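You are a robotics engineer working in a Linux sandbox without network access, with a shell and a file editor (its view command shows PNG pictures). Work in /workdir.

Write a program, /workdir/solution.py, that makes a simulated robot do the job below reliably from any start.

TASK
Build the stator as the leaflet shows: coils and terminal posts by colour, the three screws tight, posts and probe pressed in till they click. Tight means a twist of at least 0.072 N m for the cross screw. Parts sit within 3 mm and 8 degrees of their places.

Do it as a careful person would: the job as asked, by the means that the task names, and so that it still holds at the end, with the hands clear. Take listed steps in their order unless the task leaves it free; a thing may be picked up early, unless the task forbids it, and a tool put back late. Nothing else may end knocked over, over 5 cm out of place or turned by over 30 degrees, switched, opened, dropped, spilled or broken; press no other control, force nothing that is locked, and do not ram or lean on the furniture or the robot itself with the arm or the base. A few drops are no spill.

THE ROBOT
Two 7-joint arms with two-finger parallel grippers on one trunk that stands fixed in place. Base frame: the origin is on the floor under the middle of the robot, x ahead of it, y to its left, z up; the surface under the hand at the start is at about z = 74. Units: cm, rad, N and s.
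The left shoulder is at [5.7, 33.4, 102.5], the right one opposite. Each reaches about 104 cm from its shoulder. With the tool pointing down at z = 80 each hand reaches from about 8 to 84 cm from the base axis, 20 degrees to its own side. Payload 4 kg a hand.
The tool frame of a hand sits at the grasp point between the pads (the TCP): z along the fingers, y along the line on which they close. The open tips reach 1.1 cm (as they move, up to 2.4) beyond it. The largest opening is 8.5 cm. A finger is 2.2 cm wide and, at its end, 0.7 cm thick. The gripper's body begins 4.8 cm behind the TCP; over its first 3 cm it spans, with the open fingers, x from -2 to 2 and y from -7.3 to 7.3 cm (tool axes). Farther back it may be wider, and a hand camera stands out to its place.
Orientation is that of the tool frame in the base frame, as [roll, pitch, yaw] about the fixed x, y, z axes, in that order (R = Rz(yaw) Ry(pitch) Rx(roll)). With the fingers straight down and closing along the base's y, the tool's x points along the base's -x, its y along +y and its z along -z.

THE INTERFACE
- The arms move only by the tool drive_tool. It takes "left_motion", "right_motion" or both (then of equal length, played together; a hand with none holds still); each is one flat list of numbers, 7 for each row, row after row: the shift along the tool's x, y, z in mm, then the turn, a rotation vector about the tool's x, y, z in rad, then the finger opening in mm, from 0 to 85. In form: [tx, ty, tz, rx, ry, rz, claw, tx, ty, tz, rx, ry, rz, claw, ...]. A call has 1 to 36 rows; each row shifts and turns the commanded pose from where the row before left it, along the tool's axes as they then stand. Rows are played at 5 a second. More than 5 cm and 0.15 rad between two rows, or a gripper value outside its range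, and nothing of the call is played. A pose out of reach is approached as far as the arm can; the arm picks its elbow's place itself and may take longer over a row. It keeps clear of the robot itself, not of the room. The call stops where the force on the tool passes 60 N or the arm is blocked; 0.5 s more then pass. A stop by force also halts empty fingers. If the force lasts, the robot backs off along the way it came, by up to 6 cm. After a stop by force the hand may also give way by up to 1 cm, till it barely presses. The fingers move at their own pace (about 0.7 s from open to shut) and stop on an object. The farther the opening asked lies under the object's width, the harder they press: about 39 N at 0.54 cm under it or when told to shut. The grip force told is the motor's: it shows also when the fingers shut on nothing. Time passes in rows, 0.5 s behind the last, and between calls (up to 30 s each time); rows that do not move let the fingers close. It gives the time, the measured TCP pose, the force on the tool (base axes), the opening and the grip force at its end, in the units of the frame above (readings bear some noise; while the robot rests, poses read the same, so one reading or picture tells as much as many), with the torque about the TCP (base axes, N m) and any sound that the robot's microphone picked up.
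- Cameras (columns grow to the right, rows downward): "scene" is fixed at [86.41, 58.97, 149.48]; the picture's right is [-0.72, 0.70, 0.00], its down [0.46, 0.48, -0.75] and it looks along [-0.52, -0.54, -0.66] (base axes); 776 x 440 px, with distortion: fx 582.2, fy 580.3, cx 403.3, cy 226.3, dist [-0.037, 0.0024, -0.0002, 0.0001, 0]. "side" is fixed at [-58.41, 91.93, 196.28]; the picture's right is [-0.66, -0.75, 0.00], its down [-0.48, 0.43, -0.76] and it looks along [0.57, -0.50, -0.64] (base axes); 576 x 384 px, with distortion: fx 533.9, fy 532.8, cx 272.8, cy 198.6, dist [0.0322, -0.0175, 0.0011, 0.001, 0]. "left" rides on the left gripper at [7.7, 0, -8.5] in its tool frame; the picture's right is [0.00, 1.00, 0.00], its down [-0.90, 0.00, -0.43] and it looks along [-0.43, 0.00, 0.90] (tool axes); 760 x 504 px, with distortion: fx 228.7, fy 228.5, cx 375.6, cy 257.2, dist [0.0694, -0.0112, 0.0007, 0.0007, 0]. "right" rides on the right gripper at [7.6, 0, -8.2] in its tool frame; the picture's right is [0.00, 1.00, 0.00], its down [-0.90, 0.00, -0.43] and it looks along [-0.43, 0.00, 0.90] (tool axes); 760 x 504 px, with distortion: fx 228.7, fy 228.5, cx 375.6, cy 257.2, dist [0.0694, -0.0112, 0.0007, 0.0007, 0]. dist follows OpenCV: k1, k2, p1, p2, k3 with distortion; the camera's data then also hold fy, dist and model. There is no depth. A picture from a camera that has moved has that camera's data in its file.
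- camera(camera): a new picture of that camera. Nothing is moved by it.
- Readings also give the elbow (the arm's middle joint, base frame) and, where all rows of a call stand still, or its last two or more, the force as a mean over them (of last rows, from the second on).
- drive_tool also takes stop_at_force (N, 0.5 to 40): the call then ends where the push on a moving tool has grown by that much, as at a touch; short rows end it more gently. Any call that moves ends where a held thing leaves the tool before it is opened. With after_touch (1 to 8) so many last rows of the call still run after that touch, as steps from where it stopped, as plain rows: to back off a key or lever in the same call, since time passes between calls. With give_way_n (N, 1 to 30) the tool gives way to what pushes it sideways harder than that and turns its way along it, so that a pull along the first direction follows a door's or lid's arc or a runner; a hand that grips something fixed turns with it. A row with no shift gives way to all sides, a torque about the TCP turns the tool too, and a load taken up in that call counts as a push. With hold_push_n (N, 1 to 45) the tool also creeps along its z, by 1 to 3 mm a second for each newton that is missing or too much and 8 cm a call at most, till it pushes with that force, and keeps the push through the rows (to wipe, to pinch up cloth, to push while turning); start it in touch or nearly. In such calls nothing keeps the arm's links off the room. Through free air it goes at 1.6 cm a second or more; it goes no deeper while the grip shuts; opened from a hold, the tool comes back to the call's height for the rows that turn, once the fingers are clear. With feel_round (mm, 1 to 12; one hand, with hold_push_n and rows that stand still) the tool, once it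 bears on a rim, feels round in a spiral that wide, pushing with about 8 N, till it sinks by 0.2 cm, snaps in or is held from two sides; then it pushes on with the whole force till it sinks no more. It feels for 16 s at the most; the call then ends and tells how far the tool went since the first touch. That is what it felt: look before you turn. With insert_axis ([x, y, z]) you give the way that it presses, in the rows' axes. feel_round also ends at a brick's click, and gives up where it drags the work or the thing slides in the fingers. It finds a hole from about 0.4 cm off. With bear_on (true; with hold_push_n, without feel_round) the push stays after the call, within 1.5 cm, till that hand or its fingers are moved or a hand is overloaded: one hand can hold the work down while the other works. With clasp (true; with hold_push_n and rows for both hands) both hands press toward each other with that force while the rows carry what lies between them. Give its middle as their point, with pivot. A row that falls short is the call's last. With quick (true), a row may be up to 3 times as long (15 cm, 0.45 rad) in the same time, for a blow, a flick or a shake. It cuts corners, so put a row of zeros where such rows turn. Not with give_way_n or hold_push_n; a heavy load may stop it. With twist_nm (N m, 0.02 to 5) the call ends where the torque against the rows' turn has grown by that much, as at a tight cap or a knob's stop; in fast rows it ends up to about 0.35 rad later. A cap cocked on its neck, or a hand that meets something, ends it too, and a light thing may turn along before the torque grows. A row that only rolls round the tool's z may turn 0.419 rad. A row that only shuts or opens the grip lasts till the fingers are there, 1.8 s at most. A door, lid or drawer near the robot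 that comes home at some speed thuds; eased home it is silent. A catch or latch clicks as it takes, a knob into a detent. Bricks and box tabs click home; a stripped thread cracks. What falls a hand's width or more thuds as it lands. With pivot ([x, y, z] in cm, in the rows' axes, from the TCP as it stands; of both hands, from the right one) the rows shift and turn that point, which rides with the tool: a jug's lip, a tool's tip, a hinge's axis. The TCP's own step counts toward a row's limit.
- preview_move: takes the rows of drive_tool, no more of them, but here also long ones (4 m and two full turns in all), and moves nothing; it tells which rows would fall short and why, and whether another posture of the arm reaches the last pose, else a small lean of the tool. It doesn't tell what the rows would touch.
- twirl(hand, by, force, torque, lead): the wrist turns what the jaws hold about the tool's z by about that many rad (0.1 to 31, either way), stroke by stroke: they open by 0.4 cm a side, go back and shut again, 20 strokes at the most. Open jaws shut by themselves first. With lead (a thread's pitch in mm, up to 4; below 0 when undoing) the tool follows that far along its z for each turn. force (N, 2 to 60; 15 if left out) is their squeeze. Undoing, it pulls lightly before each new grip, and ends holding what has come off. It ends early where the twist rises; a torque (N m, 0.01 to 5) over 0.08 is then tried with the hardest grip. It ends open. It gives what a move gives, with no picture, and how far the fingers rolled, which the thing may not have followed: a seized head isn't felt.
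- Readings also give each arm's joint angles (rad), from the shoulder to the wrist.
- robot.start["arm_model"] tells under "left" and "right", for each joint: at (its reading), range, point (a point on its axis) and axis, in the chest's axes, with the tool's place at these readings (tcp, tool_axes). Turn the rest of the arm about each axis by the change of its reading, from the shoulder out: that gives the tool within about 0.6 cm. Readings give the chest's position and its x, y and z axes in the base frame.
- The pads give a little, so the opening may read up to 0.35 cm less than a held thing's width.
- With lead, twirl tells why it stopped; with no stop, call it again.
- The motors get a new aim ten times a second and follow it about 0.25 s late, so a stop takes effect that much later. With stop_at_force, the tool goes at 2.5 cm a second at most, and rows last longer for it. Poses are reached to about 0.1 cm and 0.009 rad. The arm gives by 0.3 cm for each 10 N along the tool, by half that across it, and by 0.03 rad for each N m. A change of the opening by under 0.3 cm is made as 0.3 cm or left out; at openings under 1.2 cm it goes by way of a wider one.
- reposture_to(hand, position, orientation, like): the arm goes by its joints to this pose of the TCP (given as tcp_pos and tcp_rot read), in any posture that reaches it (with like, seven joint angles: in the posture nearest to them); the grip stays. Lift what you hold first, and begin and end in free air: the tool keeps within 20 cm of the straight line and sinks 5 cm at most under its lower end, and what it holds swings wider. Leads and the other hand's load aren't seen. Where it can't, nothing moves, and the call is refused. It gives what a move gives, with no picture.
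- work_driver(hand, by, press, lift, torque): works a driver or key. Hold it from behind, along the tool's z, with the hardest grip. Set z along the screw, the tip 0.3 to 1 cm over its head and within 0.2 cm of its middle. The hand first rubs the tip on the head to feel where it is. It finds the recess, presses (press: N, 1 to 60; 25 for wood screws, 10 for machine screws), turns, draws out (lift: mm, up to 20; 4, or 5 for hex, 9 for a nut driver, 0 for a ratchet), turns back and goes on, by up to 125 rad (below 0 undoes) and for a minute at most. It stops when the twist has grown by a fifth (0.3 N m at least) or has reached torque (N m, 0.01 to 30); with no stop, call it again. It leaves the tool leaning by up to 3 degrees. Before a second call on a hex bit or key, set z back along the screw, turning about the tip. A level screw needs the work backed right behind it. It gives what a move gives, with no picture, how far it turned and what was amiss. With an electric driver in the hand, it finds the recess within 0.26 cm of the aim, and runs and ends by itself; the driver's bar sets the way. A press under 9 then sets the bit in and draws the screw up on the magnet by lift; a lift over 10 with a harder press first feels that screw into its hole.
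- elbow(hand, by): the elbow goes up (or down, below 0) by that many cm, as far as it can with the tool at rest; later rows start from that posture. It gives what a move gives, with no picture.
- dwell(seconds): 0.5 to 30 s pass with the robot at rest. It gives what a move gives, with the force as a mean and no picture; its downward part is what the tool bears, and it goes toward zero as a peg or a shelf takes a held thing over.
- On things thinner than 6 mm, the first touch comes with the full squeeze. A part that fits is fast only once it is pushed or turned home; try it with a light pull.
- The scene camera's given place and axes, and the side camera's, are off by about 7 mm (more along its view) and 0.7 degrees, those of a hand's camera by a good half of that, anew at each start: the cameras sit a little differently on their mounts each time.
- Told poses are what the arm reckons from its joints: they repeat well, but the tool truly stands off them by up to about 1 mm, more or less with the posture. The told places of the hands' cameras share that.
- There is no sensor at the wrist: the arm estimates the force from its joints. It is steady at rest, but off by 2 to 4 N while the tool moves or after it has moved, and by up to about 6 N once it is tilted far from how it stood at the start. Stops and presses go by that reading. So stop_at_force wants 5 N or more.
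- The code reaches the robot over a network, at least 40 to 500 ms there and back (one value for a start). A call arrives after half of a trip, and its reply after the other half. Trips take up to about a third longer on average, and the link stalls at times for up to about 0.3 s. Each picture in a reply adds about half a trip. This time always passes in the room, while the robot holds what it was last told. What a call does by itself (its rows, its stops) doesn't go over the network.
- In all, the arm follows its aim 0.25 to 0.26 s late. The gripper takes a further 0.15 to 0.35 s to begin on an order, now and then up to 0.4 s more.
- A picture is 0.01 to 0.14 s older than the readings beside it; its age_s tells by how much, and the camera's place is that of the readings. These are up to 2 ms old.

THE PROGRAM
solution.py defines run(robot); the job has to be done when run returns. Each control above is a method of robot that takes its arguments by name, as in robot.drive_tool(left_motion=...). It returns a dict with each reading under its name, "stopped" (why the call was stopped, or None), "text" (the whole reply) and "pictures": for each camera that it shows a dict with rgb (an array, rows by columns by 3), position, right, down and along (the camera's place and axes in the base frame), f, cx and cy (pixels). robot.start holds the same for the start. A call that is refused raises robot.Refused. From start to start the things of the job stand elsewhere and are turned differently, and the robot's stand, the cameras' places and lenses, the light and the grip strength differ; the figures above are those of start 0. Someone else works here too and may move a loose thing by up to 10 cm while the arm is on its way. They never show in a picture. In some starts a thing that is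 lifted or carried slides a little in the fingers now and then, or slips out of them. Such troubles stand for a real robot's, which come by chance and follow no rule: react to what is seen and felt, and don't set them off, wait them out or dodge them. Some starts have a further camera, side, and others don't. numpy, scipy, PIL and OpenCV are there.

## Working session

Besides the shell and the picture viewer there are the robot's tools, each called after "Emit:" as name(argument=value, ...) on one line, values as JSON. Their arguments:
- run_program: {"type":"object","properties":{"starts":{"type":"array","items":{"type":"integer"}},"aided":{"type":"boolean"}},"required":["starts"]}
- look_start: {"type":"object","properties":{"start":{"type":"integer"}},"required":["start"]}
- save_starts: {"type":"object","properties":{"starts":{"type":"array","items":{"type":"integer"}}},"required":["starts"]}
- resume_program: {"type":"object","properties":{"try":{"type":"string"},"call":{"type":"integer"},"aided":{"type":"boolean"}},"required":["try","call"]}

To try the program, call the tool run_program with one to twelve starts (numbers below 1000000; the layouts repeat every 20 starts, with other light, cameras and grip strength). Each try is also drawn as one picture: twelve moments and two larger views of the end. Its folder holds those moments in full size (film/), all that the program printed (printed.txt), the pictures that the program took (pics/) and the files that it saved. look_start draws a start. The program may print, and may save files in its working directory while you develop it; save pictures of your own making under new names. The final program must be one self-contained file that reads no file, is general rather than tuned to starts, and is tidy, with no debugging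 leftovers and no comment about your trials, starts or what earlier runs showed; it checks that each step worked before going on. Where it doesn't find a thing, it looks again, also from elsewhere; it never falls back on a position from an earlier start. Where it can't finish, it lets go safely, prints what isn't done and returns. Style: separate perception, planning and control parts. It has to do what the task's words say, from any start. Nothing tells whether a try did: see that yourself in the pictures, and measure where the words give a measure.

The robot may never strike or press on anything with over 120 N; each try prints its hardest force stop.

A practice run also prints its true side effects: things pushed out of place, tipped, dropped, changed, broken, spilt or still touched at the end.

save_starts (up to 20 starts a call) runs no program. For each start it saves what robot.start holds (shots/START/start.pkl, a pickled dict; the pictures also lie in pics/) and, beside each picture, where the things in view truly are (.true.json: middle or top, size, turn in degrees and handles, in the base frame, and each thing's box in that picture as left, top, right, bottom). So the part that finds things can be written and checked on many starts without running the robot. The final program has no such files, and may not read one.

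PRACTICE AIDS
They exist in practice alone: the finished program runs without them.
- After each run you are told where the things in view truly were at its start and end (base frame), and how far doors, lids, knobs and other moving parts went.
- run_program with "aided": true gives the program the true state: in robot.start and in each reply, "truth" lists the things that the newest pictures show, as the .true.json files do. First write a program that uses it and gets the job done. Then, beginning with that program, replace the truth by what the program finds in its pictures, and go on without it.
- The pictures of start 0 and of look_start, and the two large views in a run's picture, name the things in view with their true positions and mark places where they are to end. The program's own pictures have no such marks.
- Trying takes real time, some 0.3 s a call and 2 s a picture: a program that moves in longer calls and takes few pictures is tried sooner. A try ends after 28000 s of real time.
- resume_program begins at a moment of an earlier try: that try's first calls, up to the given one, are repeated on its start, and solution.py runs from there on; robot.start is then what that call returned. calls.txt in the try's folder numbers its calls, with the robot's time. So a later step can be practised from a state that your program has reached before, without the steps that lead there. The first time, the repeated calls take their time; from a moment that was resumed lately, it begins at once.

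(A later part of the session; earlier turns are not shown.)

```bash
cd /workdir; ls; wc -l src/* dev/*.py
```

```text
dev
pics
runs
shots
solution.py
src
start0
tmp
  225 src/10_common.py
  335 src/20_views.py
  219 src/22_shapes.py
  244 src/24_scene.py
  222 src/30_planning.py
   88 src/40_control.py
   44 dev/base0.py
   10 dev/build.py
   11 dev/cam0.py
   33 dev/hooks.py
   52 dev/lib.py
  101 dev/meas.py
   18 dev/meas2.py
   15 dev/mont.py
    9 dev/summ.py
   24 dev/t1.py
   23 dev/t2.py
   20 dev/t3.py
   18 dev/t4.py
   19 dev/t5.py
   10 dev/t6.py
    6 dev/t7.py
    8 dev/t8.py
   18 dev/t9.py
 1772 total
```

```bash
cd /workdir; cat src/10_common.py src/20_views.py
```

```text
"""Builds the stator of the leaflet: six coils, the ring, three screws, three posts and the probe.

Units are cm, rad, N and s. Poses are 4 x 4 matrices, in the base frame unless said otherwise.
The file has five parts: geometry, perception, planning, control and the job.
"""
import copy
import heapq
import itertools
import re
from dataclasses import dataclass

import cv2
import numpy as np
from scipy.spatial.transform import Rotation

# ======================================================================================
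# Geometry: poses, and the shapes of the hand and the parts
# ======================================================================================

UP = np.array([0.0, 0.0, 1.0])
DOWN = np.diag([-1.0, 1.0, -1.0])
rad = np.radians


def frame(axes=np.eye(3), origin=(0, 0, 0)):
    pose = np.eye(4)
    pose[:3, :3] = axes
    pose[:3, 3] = origin
    return pose


def shift(x=0.0, y=0.0, z=0.0):
    return frame(origin=(x, y, z))


def turn(x=0.0, y=0.0, z=0.0):
    return frame(cv2.Rodrigues(np.array([x, y, z], float))[0])


def step(six):
    """The pose of a shift and a rotation vector."""
    return shift(*six[:3]) @ turn(*six[3:])


def upright(x, y, z, yaw=0.0):
    return shift(x, y, z) @ turn(z=yaw)


def raised(pose, height):
    return shift(z=height) @ pose


def along(axis, origin, hint=UP):
    """A frame with its z along the axis and its x as near to the hint as can be."""
    z = unit(axis)
    if abs(z @ unit(hint)) > 0.999:
        hint = np.roll(hint, 1)
    y = unit(np.cross(z, hint))
    return frame(np.c_[np.cross(y, z), y, z], origin)


def inverse(pose):
    return frame(pose[:3, :3].T, -pose[:3, :3].T @ pose[:3, 3])


def apply(pose, points):
    return np.asarray(points, float) @ pose[:3, :3].T + pose[:3, 3]


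def unit(vectors):
    vectors = np.asarray(vectors, float)
    return vectors / np.maximum(np.linalg.norm(vectors, axis=-1, keepdims=True), 1e-9)


def polar(radius, angle, z=0.0):
    return np.stack(np.broadcast_arrays(radius * np.cos(angle), radius * np.sin(angle), z), -1)


def wrap(angle):
    return (angle + np.pi) % (2 * np.pi) - np.pi


def yaw_of(pose):
    return np.arctan2(pose[1, 0], pose[0, 0])


def distance(a, b):
    """Level distance between points."""
    return np.linalg.norm(np.asarray(a, float)[..., :2] - np.asarray(b, float)[..., :2], axis=-1)


def angle_between(a, b):
    return np.arccos(np.clip(unit(a) @ unit(b), -1, 1))


def rotation_between(a, b):
    """The rotation vector from pose a to pose b, in the axes of a."""
    return Rotation.from_matrix(a[:3, :3].T @ b[:3, :3]).as_rotvec()


def apart(a, b):
    """Distance and angle between two poses."""
    return np.linalg.norm(a[:3, 3] - b[:3, 3]), np.linalg.norm(rotation_between(a, b))


def between(a, b, count):
    """Evenly spaced poses after a, up to b."""
    rotation = rotation_between(a, b)
    return [shift(*(t * (b[:3, 3] - a[:3, 3]))) @ a @ turn(*(t * rotation))
            for t in np.arange(1, count + 1) / count]


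def solid(outline, low, high):
    """The planes (normal, offset) of an upright prism over a convex anticlockwise outline."""
    outline = np.asarray(outline, float)[:, :2]
    sides = np.roll(outline, -1, 0) - outline
    normals = unit(np.c_[sides[:, 1], -sides[:, 0], np.zeros(len(sides))])
    return np.c_[np.r_[normals, [-UP, UP]], np.r_[(normals[:, :2] * outline).sum(1), -low, high]]


def box(low, high):
    return solid([high[:2], (low[0], high[1]), low[:2], (high[0], low[1])], low[2], high[2])


def drum(centre, radius, low, high):
    return solid(centre + polar(1.02 * radius, np.arange(12) * np.pi / 6), low, high)


def placed(pose, solids):
    turned = [planes[:, :3] @ pose[:3, :3].T for planes in solids]
    return [np.c_[normals, planes[:, 3] + normals @ pose[:3, 3]] for normals, planes in zip(turned, solids)]


def room_from(solids, points):
    """About how far each point lies outside the nearest solid."""
    room = np.full(np.shape(points)[:-1], np.inf)
    for planes in solids:
        room = np.minimum(room, (points @ planes[:, :3].T - planes[:, 3]).max(-1))
    return room


def crosses(solids, eye, points, slack=0.0):
    """Which lines from the eye to the points pass through a solid."""
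    ways = np.asarray(points, float) - eye
    crossed = np.zeros(ways.shape[:-1], bool)
    for planes in solids:
        rates = ways @ planes[:, :3].T
        times = (planes[:, 3] + slack - planes[:, :3] @ eye) / np.where(np.abs(rates) < 1e-9, 1e-9, rates)
        entering = rates <= -1e-9
        crossed |= np.where(entering, times, 0).max(-1) < np.where(entering, 1, times).min(-1).clip(max=1)
    return crossed


PAD_HALF_WIDTH, PAD_THICKNESS, PAD_LENGTH, WIDEST = 1.1, 0.72, 3.75, 8.5


def fingertip(gap):
    """How far the tips reach beyond the TCP at an opening."""
    return 2.42 + 0.869 * (np.sqrt(5.715 ** 2 - (gap / 2 - 0.364) ** 2) - 5.703)


# The housing's frame lies on the bench under the stator's axis, with the probe's pillar on x.
# Seated coils share that axis; the seated ring shares the frame, lifted onto the pillars.
PLATE_HALF, PLATE_TOP, RIM_TOP, PILLAR_TOP = 7.3, 1.2, 3.86, 6.5
POCKETS = {"red": rad([0, 180]), "yellow": rad([60, 240]), "blue": rad([120, 300])}
EARS, EAR_CIRCLE = rad([35, 145, 270]), 6.1
SOCKETS = {"blue": rad(90), "red": rad(210), "yellow": rad(330)}
SOCKET_CIRCLE, SOCKET_TOP = 4.4, 1.87
PROBE_HOLE = np.array([6.3, 0.0, 5.45])
RING_INNER, RING_OUTER, RING_TOP = 3.51, 5.21, 0.8
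COIL_INNER, COIL_OUTER, COIL_TOP, PIN_CIRCLE, PIN_TOP = 2.04, 4.63, 5.17, 4.3, 6.2
COIL_MIDDLE = np.array([3.3, 0.0, 3.0])
COIL_WIDTH, COIL_GRIP = 2.77, 3.75
RACK_LENGTH, RACK_WIDTH, RACK_TOP, RACK_FLOOR = 24.7, 3.4, 1.3, 0.4
RACK_HOLES = np.array([(3.6 * k, 0, RACK_TOP) for k in range(-3, 4)])
LEAFLET_WIDTH, LEAFLET_FOOT, LEAFLET_TOP = 42.0, np.array([-9.6, 0, 0]), np.array([5.4, 0, 26.5])
BENCH = 74.0


@dataclass(frozen=True)
class Peg:
    """A turned part. Its frame has the origin at the tip and z towards the head.

    A section is (from, to, radius, material). Waist is where a hand grips it crosswise, and neck is
    how far the fingertips reach down when a hand takes it by the head. It lies tilted by lean.
    """
    name: str
    sections: tuple
    waist: float
    neck: float
    lean: float = 0.0

    @property
    def length(self):
        return self.sections[-1][1]

    @property
    def radius(self):
        return max(section[2] for section in self.sections)

    @property
    def shoulder(self):
        return self.sections[0][1]

    @property
    def middle(self):
        return np.array([0.0, 0.0, self.length / 2])

    def width(self, first, last):
        """The greatest diameter between two heights."""
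        return 2 * max(radius for low, high, radius, _ in self.sections if low < last and high > first)


SCREW = Peg("screw", ((0, 1.6, 0.21, "steel"), (1.6, 2.0, 0.43, "steel")), -0.15, 1.5, rad(9))
PROBE = Peg("probe", ((0, 2.4, 0.28, "steel"), (2.4, 3.0, 0.7, "steel"), (3.0, 5.4, 0.62, "green")), 1.05, 4.4)
POSTS = {colour: Peg(colour + " post", ((0, 0.9, 0.25, "brass"), (0.9, 2.5, 0.7, colour),
                                        (2.5, 2.75, 0.45, "brass"), (2.75, 3.4, 0.25, "brass")), -0.33, 1.35)
         for colour in SOCKETS}
DRIVER = Peg("screwdriver", ((0, 1.3, 0.24, "dark"), (1.3, 9.45, 0.25, "steel"), (9.45, 11.9, 1.3, "yellow"),
                             (11.9, 13.6, 1.4, "dark"), (13.6, 18.2, 1.6, "dark"), (18.2, 19.6, 1.6, "yellow")),
             12.4, 14.8)


class Setback(Exception):
    """A step didn't work; it may be tried again."""


# ======================================================================================
# Perception: pictures, coarse search by colour, fine fit to edges
# ======================================================================================

CONTRASTS = {"red": (1, -0.7, -0.3), "yellow": (0.6, 0.4, -1), "brass": (0.6, 0.4, -1),
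             "blue": (-0.7, -0.3, 1), "green": (-0.7, 1, -0.3), "copper": (1, -0.2, -0.6),
             "pale": (0.35, 0.35, 0.35), "dark": (-0.35, -0.35, -0.35), "grey": (0.6, -1.3, 0.6),
             "steel": (0, 0, 0)}


def ramp(values, zero, one):
    return np.clip((values - zero) / (one - zero), 0, 1)


def hand_solids(gap):
    """The parts of a hand that hide things from a camera, in the tool frame."""
    tip, half = fingertip(gap), gap / 2
    finger = [((-1.1, half + 0.03, tip - PAD_LENGTH), (1.1, half + 0.67, tip - 0.35)),
              ((-0.7, half + 0.03, tip - 1), (0.7, half + 0.67, tip - 0.03)),
              ((-1.5, half + 0.1, tip - 6), (1.5, half + 2.3, tip - 3.3)),
              ((-2.0, half + 0.1, -9), (2.0, 7.4, tip - 4.9))]
    mirrored = [((a[0], -b[1], a[2]), (b[0], -a[1], b[2])) for a, b in finger]
    return [box(*corners) for corners in finger + mirrored + [((-3.8, -4.3, -16), (2.6, 4.3, -4.7))]]


class Mount:
    """Where a hand's camera sits on the tool as told, and by how much that is off."""

    def __init__(self):
        self.readings, self.error = [], np.zeros(6)

    def tool_for(self, camera, tool):
        """The tool's pose by way of the camera's, which is told more finely."""
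        self.readings.append(inverse(tool) @ camera)
        mean = np.mean(self.readings, 0)
        return camera @ inverse(frame(Rotation.from_matrix(mean[:3, :3]).as_matrix(), mean[:3, 3]))


class View:
    """A picture from a hand's camera, with the means to relate it to the room."""

    def __init__(self, picture, tool, gap, mount):
        axes = np.c_[picture["right"], picture["down"], picture["along"]]
        self.told = frame(Rotation.from_matrix(axes).as_matrix(), picture["position"])
        self.tool, self.gap, self.mount = mount.tool_for(self.told, tool), gap, mount
        self.screens = placed(self.tool, hand_solids(gap))
        self.image = brightened(picture["rgb"])
        self.size = np.array(self.image.shape[1::-1])
        self.focal = np.array([picture["f"], picture.get("fy", picture["f"])])
        self.centre = np.array([picture["cx"], picture["cy"]])
        self.distortion = np.array(picture.get("dist", np.zeros(5)), float)
        self.maps, self.mask = {}, None

    @property
    def camera(self):
        return self.told @ step(self.mount.error)

    @property
    def eye(self):
        return self.camera[:3, 3]

    def pixels(self, local):
        """Where points given in the camera's frame show; far off if they don't."""
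        depth = np.maximum(local[..., 2], 1e-3)
        x, y = local[..., 0] / depth, local[..., 1] / depth
        k1, k2, p1, p2, k3 = self.distortion
        squared = np.minimum(x * x + y * y, 4.0)
        scale = 1 + squared * (k1 + squared * (k2 + squared * k3))
        bent = np.stack([x * scale + 2 * p1 * x * y + p2 * (squared + 2 * x * x),
                         y * scale + 2 * p2 * x * y + p1 * (squared + 2 * y * y)], -1)
        return bent * self.focal + self.centre

    def project(self, points):
        return self.pixels(apply(inverse(self.camera), points))

    def rays(self, pixels):
        pixels = np.asarray(pixels, float)
        local = np.ones(pixels.shape[:-1] + (3,))
        local[..., :2] = (pixels - self.centre) / self.focal
        for _ in range(6):
            local[..., :2] += 0.85 * (pixels - self.pixels(local)) / self.focal
        return local @ self.camera[:3, :3].T

    def on_plane(self, pixels, height):
        rays = self.rays(pixels)
        return self.eye + rays * ((height - self.eye[2]) / np.minimum(rays[..., 2], -1e-3))[..., None]

    def behind(self, solids):
        """The same view, with more things in the way."""
        view = copy.copy(self)
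        view.screens, view.mask = self.screens + list(solids), None
        return view

    def sees(self, points, slack=0.0):
        """Which points lie in the picture with nothing in front of them."""
        pixels = self.project(points)
        return ((pixels > 3) & (pixels < self.size - 4)).all(-1) & ~crosses(self.screens, self.eye, points, slack)

    @property
    def clear(self):
        """Which pixels look past all that is in the way."""
        if self.mask is None:
            grid = np.stack(np.meshgrid(*(np.arange(1.5, n, 4) for n in self.size)), -1)
            hidden = crosses(self.screens, self.eye, self.eye + 90 * self.rays(grid), 0.08)
            self.mask = cv2.resize(1 - hidden.astype(np.float32), tuple(self.size), interpolation=cv2.INTER_NEAREST)
        return self.mask

    def material(self, name):
        """How much each pixel looks like a material, from 0 to 1; "not ..." is the opposite."""
        if name.startswith("not "):
            return 1 - self.material(name[4:])
        if name not in self.maps:
            self.maps.update(material_maps(self.image))
        return self.maps[name]

    def sample(self, image, pixels, method=cv2.INTER_LINEAR):
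        flat = np.clip(pixels, -10, 5000).astype(np.float32).reshape(-1, 2)
        padded = np.resize(flat, (-(-len(flat) // 256), 256, 2))
        values = cv2.remap(image, padded, None, method, borderMode=cv2.BORDER_REPLICATE)
        return values.reshape((-1,) + image.shape[2:])[:len(flat)].reshape(pixels.shape[:-1] + image.shape[2:])


def greenness(image):
    return 1 - (image[..., 0] + image[..., 2]) / (2 * image[..., 1] + 1)


def brightened(rgb):
    """The picture, smoothed, and made brighter if the bench looks dim."""
    image = cv2.GaussianBlur(rgb.astype(np.float32), (0, 0), 0.5)
    pixels = image[::6, ::6].reshape(-1, 3)
    bench = pixels[(np.abs(greenness(pixels) - 0.2) < 0.1) & (pixels.argmax(1) == 1), 1]
    return image * float(np.clip(175 / np.median(bench), 1, 1.5)) if len(bench) > 500 else image


def material_maps(image):
    hue, saturation, value = cv2.split(cv2.cvtColor(image, cv2.COLOR_RGB2HSV))
    green = greenness(image)

    def hued(middle, half):
        return ramp(np.abs((hue - middle + 180) % 360 - 180), half + 8, half) * ramp(value, 35, 65)

    vivid = ramp(saturation, 0.25, 0.42)
    bench = (ramp(np.abs(hue - 135), 60, 45) * ramp(green, 0.06, 0.12) * ramp(green, 0.42, 0.34)
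             * ramp(value, 50, 80))
    grey = ramp(saturation, 0.3, 0.18) * ramp(green, 0.12, 0.06)
    return {"red": hued(358, 10) * vivid, "yellow": hued(52, 9) * vivid, "blue": hued(214, 14) * vivid,
            "green": hued(130, 16) * ramp(green, 0.32, 0.42), "copper": hued(22, 11) * vivid,
            "brass": hued(46, 14) * ramp(saturation, 0.15, 0.35), "bench": bench, "grey": grey,
            "pale": ramp(value, 160, 205) * grey, "dark": ramp(value, 150, 115) * (1 - bench),
            "steel": ramp(saturation, 0.3, 0.2) * ramp(green, 0.15, 0.08)}


@dataclass
class Pattern:
    """Groups of points on a part with the material that shows there; a search starts at the anchors."""
    anchor: str
    anchors: np.ndarray
    marks: list
    yaws: int = 36

    @property
    def size(self):
        return max(np.abs(points[:, :2]).max() for _, points in self.marks)


def agreement(views, pattern, places, floor):
    """How well a pattern fits at each place (x, y, yaw) on a floor, from 0 to 1."""
    cos, sin = np.cos(places[:, 2:]), np.sin(places[:, 2:])
    logs = []
    for material, points in pattern.marks:
        x, y, z = np.transpose(points)
        spots = np.stack(np.broadcast_arrays(
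            places[:, :1] + cos * x - sin * y, places[:, 1:2] + sin * x + cos * y, floor + z), -1)
        seen = matched = 0
        for view in views:
            pixels = view.project(spots)
            clear = view.sample(view.clear, pixels) * ((pixels > 0) & (pixels < view.size)).all(-1)
            seen, matched = seen + clear, matched + clear * view.sample(view.material(material), pixels)
        values = (matched + 0.3 * np.maximum(1 - seen, 0)) / np.maximum(seen, 1)
        logs.append(np.log(0.04 + 0.96 * values.mean(1)))
    return np.exp(np.mean(logs, 0))


def climb(views, pattern, place, floor, stride=0.4):
    """The best place near a given one, with its agreement."""
    moves = np.array(list(itertools.product((0, -1, 1), repeat=3)), float)
    moves[:, 2] /= pattern.size
    while True:
        places = place + stride * moves
        scores = agreement(views, pattern, places, floor)
        best = np.argmax(scores)
        if scores[best] > scores[0] + 1e-3:
            place = places[best]
        elif stride > 0.06:
            stride /= 2
        else:
            return scores[0], place


def search(view, pattern, floor, allowed, most=1):
    """The best places of a pattern in a view, as (agreement, pose), best first."""
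    rows, columns = np.nonzero(view.material(pattern.anchor) * view.clear > 0.5)
    spots = view.on_plane(np.c_[columns, rows], floor + pattern.anchors[0, 2])
    spots = spots[allowed(spots)]
    if not len(spots):
        return []
    for cell in (0.35, 0.5, 0.7, 1.0, 1.4, 2.0, 2.8):
        _, groups, counts = np.unique(np.floor(spots[:, :2] / cell), axis=0, return_inverse=True,
                                      return_counts=True)
        if len(counts) * len(pattern.anchors) <= 350:
            break
    spots = np.c_[[np.bincount(groups.ravel(), spots[:, k]) / counts for k in (0, 1)]].T
    yaws = np.arange(pattern.yaws) * 2 * np.pi / pattern.yaws
    places = np.concatenate([np.c_[spots - apply(turn(z=yaw), anchor)[:2], np.full(len(spots), yaw)]
                             for yaw in yaws for anchor in pattern.anchors])
    scores = agreement([view], pattern, places, floor)
    climbed = []
    for _ in range(4 + 3 * most):
        best = np.argmax(scores)
        if scores[best] < 0.15:
            break
        climbed.append(climb([view], pattern, places[best], floor))
        scores[(distance(places, places[best]) < pattern.size / 3)
               & (np.abs(wrap(places[:, 2] - places[best, 2])) < 0.6)] = 0
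    found = []
    for score, (x, y, yaw) in sorted(climbed, key=lambda pair: -pair[0]):
        if all(distance((x, y), pose[:3, 3]) > 0.7 * pattern.size for _, pose in found):
            found.append((score, upright(x, y, floor, yaw)))
    return found[:most]


@dataclass
class Edges:
    """Points on edges. Seen along its tangent, each has its material on the left."""
    points: np.ndarray
    tangents: np.ndarray
    contrasts: np.ndarray

    def __getitem__(self, chosen):
        return Edges(self.points[chosen], self.tangents[chosen], self.contrasts[chosen])


def joined(edges):
    return Edges(*(np.concatenate([getattr(part, name) for part in edges])
                   for name in ("points", "tangents", "contrasts")))


def arc(material, centre, radius, count, first=0.0, last=2 * np.pi):
    angles = first + (np.arange(count) + 0.5) / count * (last - first)
    return Edges(centre + polar(radius, angles), polar(np.sign(last - first), angles + np.pi / 2),
                 np.tile(CONTRASTS[material], (count, 1)))


def line(material, first, last, count):
    first, last = np.asarray(first, float), np.asarray(last, float)
    return Edges(first + (np.arange(count)[:, None] + 0.5) / count * (last - first),
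                 np.tile(unit(last - first), (count, 1)), np.tile(CONTRASTS[material], (count, 1)))


def find_edges(view, pixels, normals, contrasts, reach):
    """How far along each normal the likeliest edge lies, in pixels, and how sure that is."""
    offsets = np.arange(-reach - 1, reach + 1.01, 0.5)
    profiles = view.sample(view.image, pixels[:, None] + offsets[:, None] * normals[:, None], cv2.INTER_CUBIC)
    drops = profiles[:, :-2] - profiles[:, 2:]
    response = np.where(contrasts.any(1)[:, None], (drops * contrasts[:, None]).sum(2),
                        0.6 * np.linalg.norm(drops, axis=2))
    middle, offsets = response[:, 1:-1], offsets[2:-2]
    peaks = np.maximum(middle, 0) * (middle >= response[:, :-2]) * (middle >= response[:, 2:])
    best = np.argmax(peaks * np.exp(-0.5 * (offsets / reach) ** 2), 1)
    rows = np.arange(len(best))
    before, at, after = (response[rows, best + k] for k in range(3))
    fraction = np.clip(0.5 * (before - after) / np.minimum(before - 2 * at + after, -1e-6), -1, 1)
    return offsets[best] + 0.5 * fraction, ramp(peaks[rows, best], 3, 16)


def refine(sightings, spreads, reaches, first=0.0):
    """Finds the numbers that lay outlines onto the edges in pictures.

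    A sighting is (view, outline, placing, hidden): placing maps the numbers to the outline's pose in the
    camera's frame, and hidden says whether hands can hide it. Spreads tell how far from zero the numbers
    may be, and first where to begin. Gives the numbers, the share of edge points that then fit, and
    how sure each number is.
    """
    spreads = np.asarray(spreads, float)
    free = np.flatnonzero(spreads)
    numbers, share, sureness = np.zeros(len(spreads)) + first, 0.0, spreads.copy()
    for reach in reaches:
        slopes, offsets, weights = [], [], []
        for view, outline, placing, hidden in sightings:
            pose = placing(numbers)
            edges = outline(inverse(pose)[:3, 3])
            if hidden:
                edges = edges[view.sees(apply(view.camera @ pose, edges.points), 0.04)]
            if not len(edges.points):
                continue
            pixels = view.pixels(apply(pose, edges.points))
            tangents = unit(view.pixels(apply(pose, edges.points + 0.01 * edges.tangents)) - pixels)
            normals = tangents[:, ::-1] * [-1, 1]
            nudged = [view.pixels(apply(placing(numbers + 1e-4 * np.eye(len(numbers))[k]), edges.points))
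                      for k in free]
            slopes.append(((np.array(nudged) - pixels) * normals).sum(2).T / 1e-4)
            offset, weight = find_edges(view, pixels, normals, edges.contrasts, reach)
            offsets.append(offset)
            weights.append(weight)
        if sum(map(len, offsets)) < 6:
            return numbers, 0.0, spreads
        slopes, offsets, weights = map(np.concatenate, (slopes, offsets, weights))
        prior, change = np.diag((0.7 / spreads[free]) ** 2), np.zeros(len(free))
        for scale in np.geomspace(reach, 0.15 + 0.15 * reach, 8):
            robust = weights / (1 + ((offsets - slopes @ change) / scale) ** 2)
            system = slopes.T @ (slopes * robust[:, None]) + prior
            change = np.linalg.solve(system, slopes.T @ (robust * offsets) - prior @ numbers[free])
        numbers[free] += change
        share = np.mean(weights * (np.abs(offsets - slopes @ change) < 0.9))
        sureness[free] = 0.7 * np.sqrt(np.diag(np.linalg.inv(system)))
    return numbers, share, sureness


@dataclass
class Fit:
    pose: np.ndarray
    share: float
    sureness: np.ndarray


def fit(views, outline, pose, spreads, reaches=(5, 3, 2, 1.5), pivot=None):
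    """Moves a pose, along and about the pivot's axes, till its outline fits the views."""
    pivot = shift(*pose[:3, 3]) if pivot is None else pivot
    rest = inverse(pivot) @ pose
    sightings = [(view, outline, lambda six, lead=inverse(view.camera) @ pivot: lead @ step(six) @ rest, True)
                 for view in views]
    six, share, sureness = refine(sightings, spreads, reaches)
    return Fit(pivot @ step(six) @ rest, share, sureness)
```

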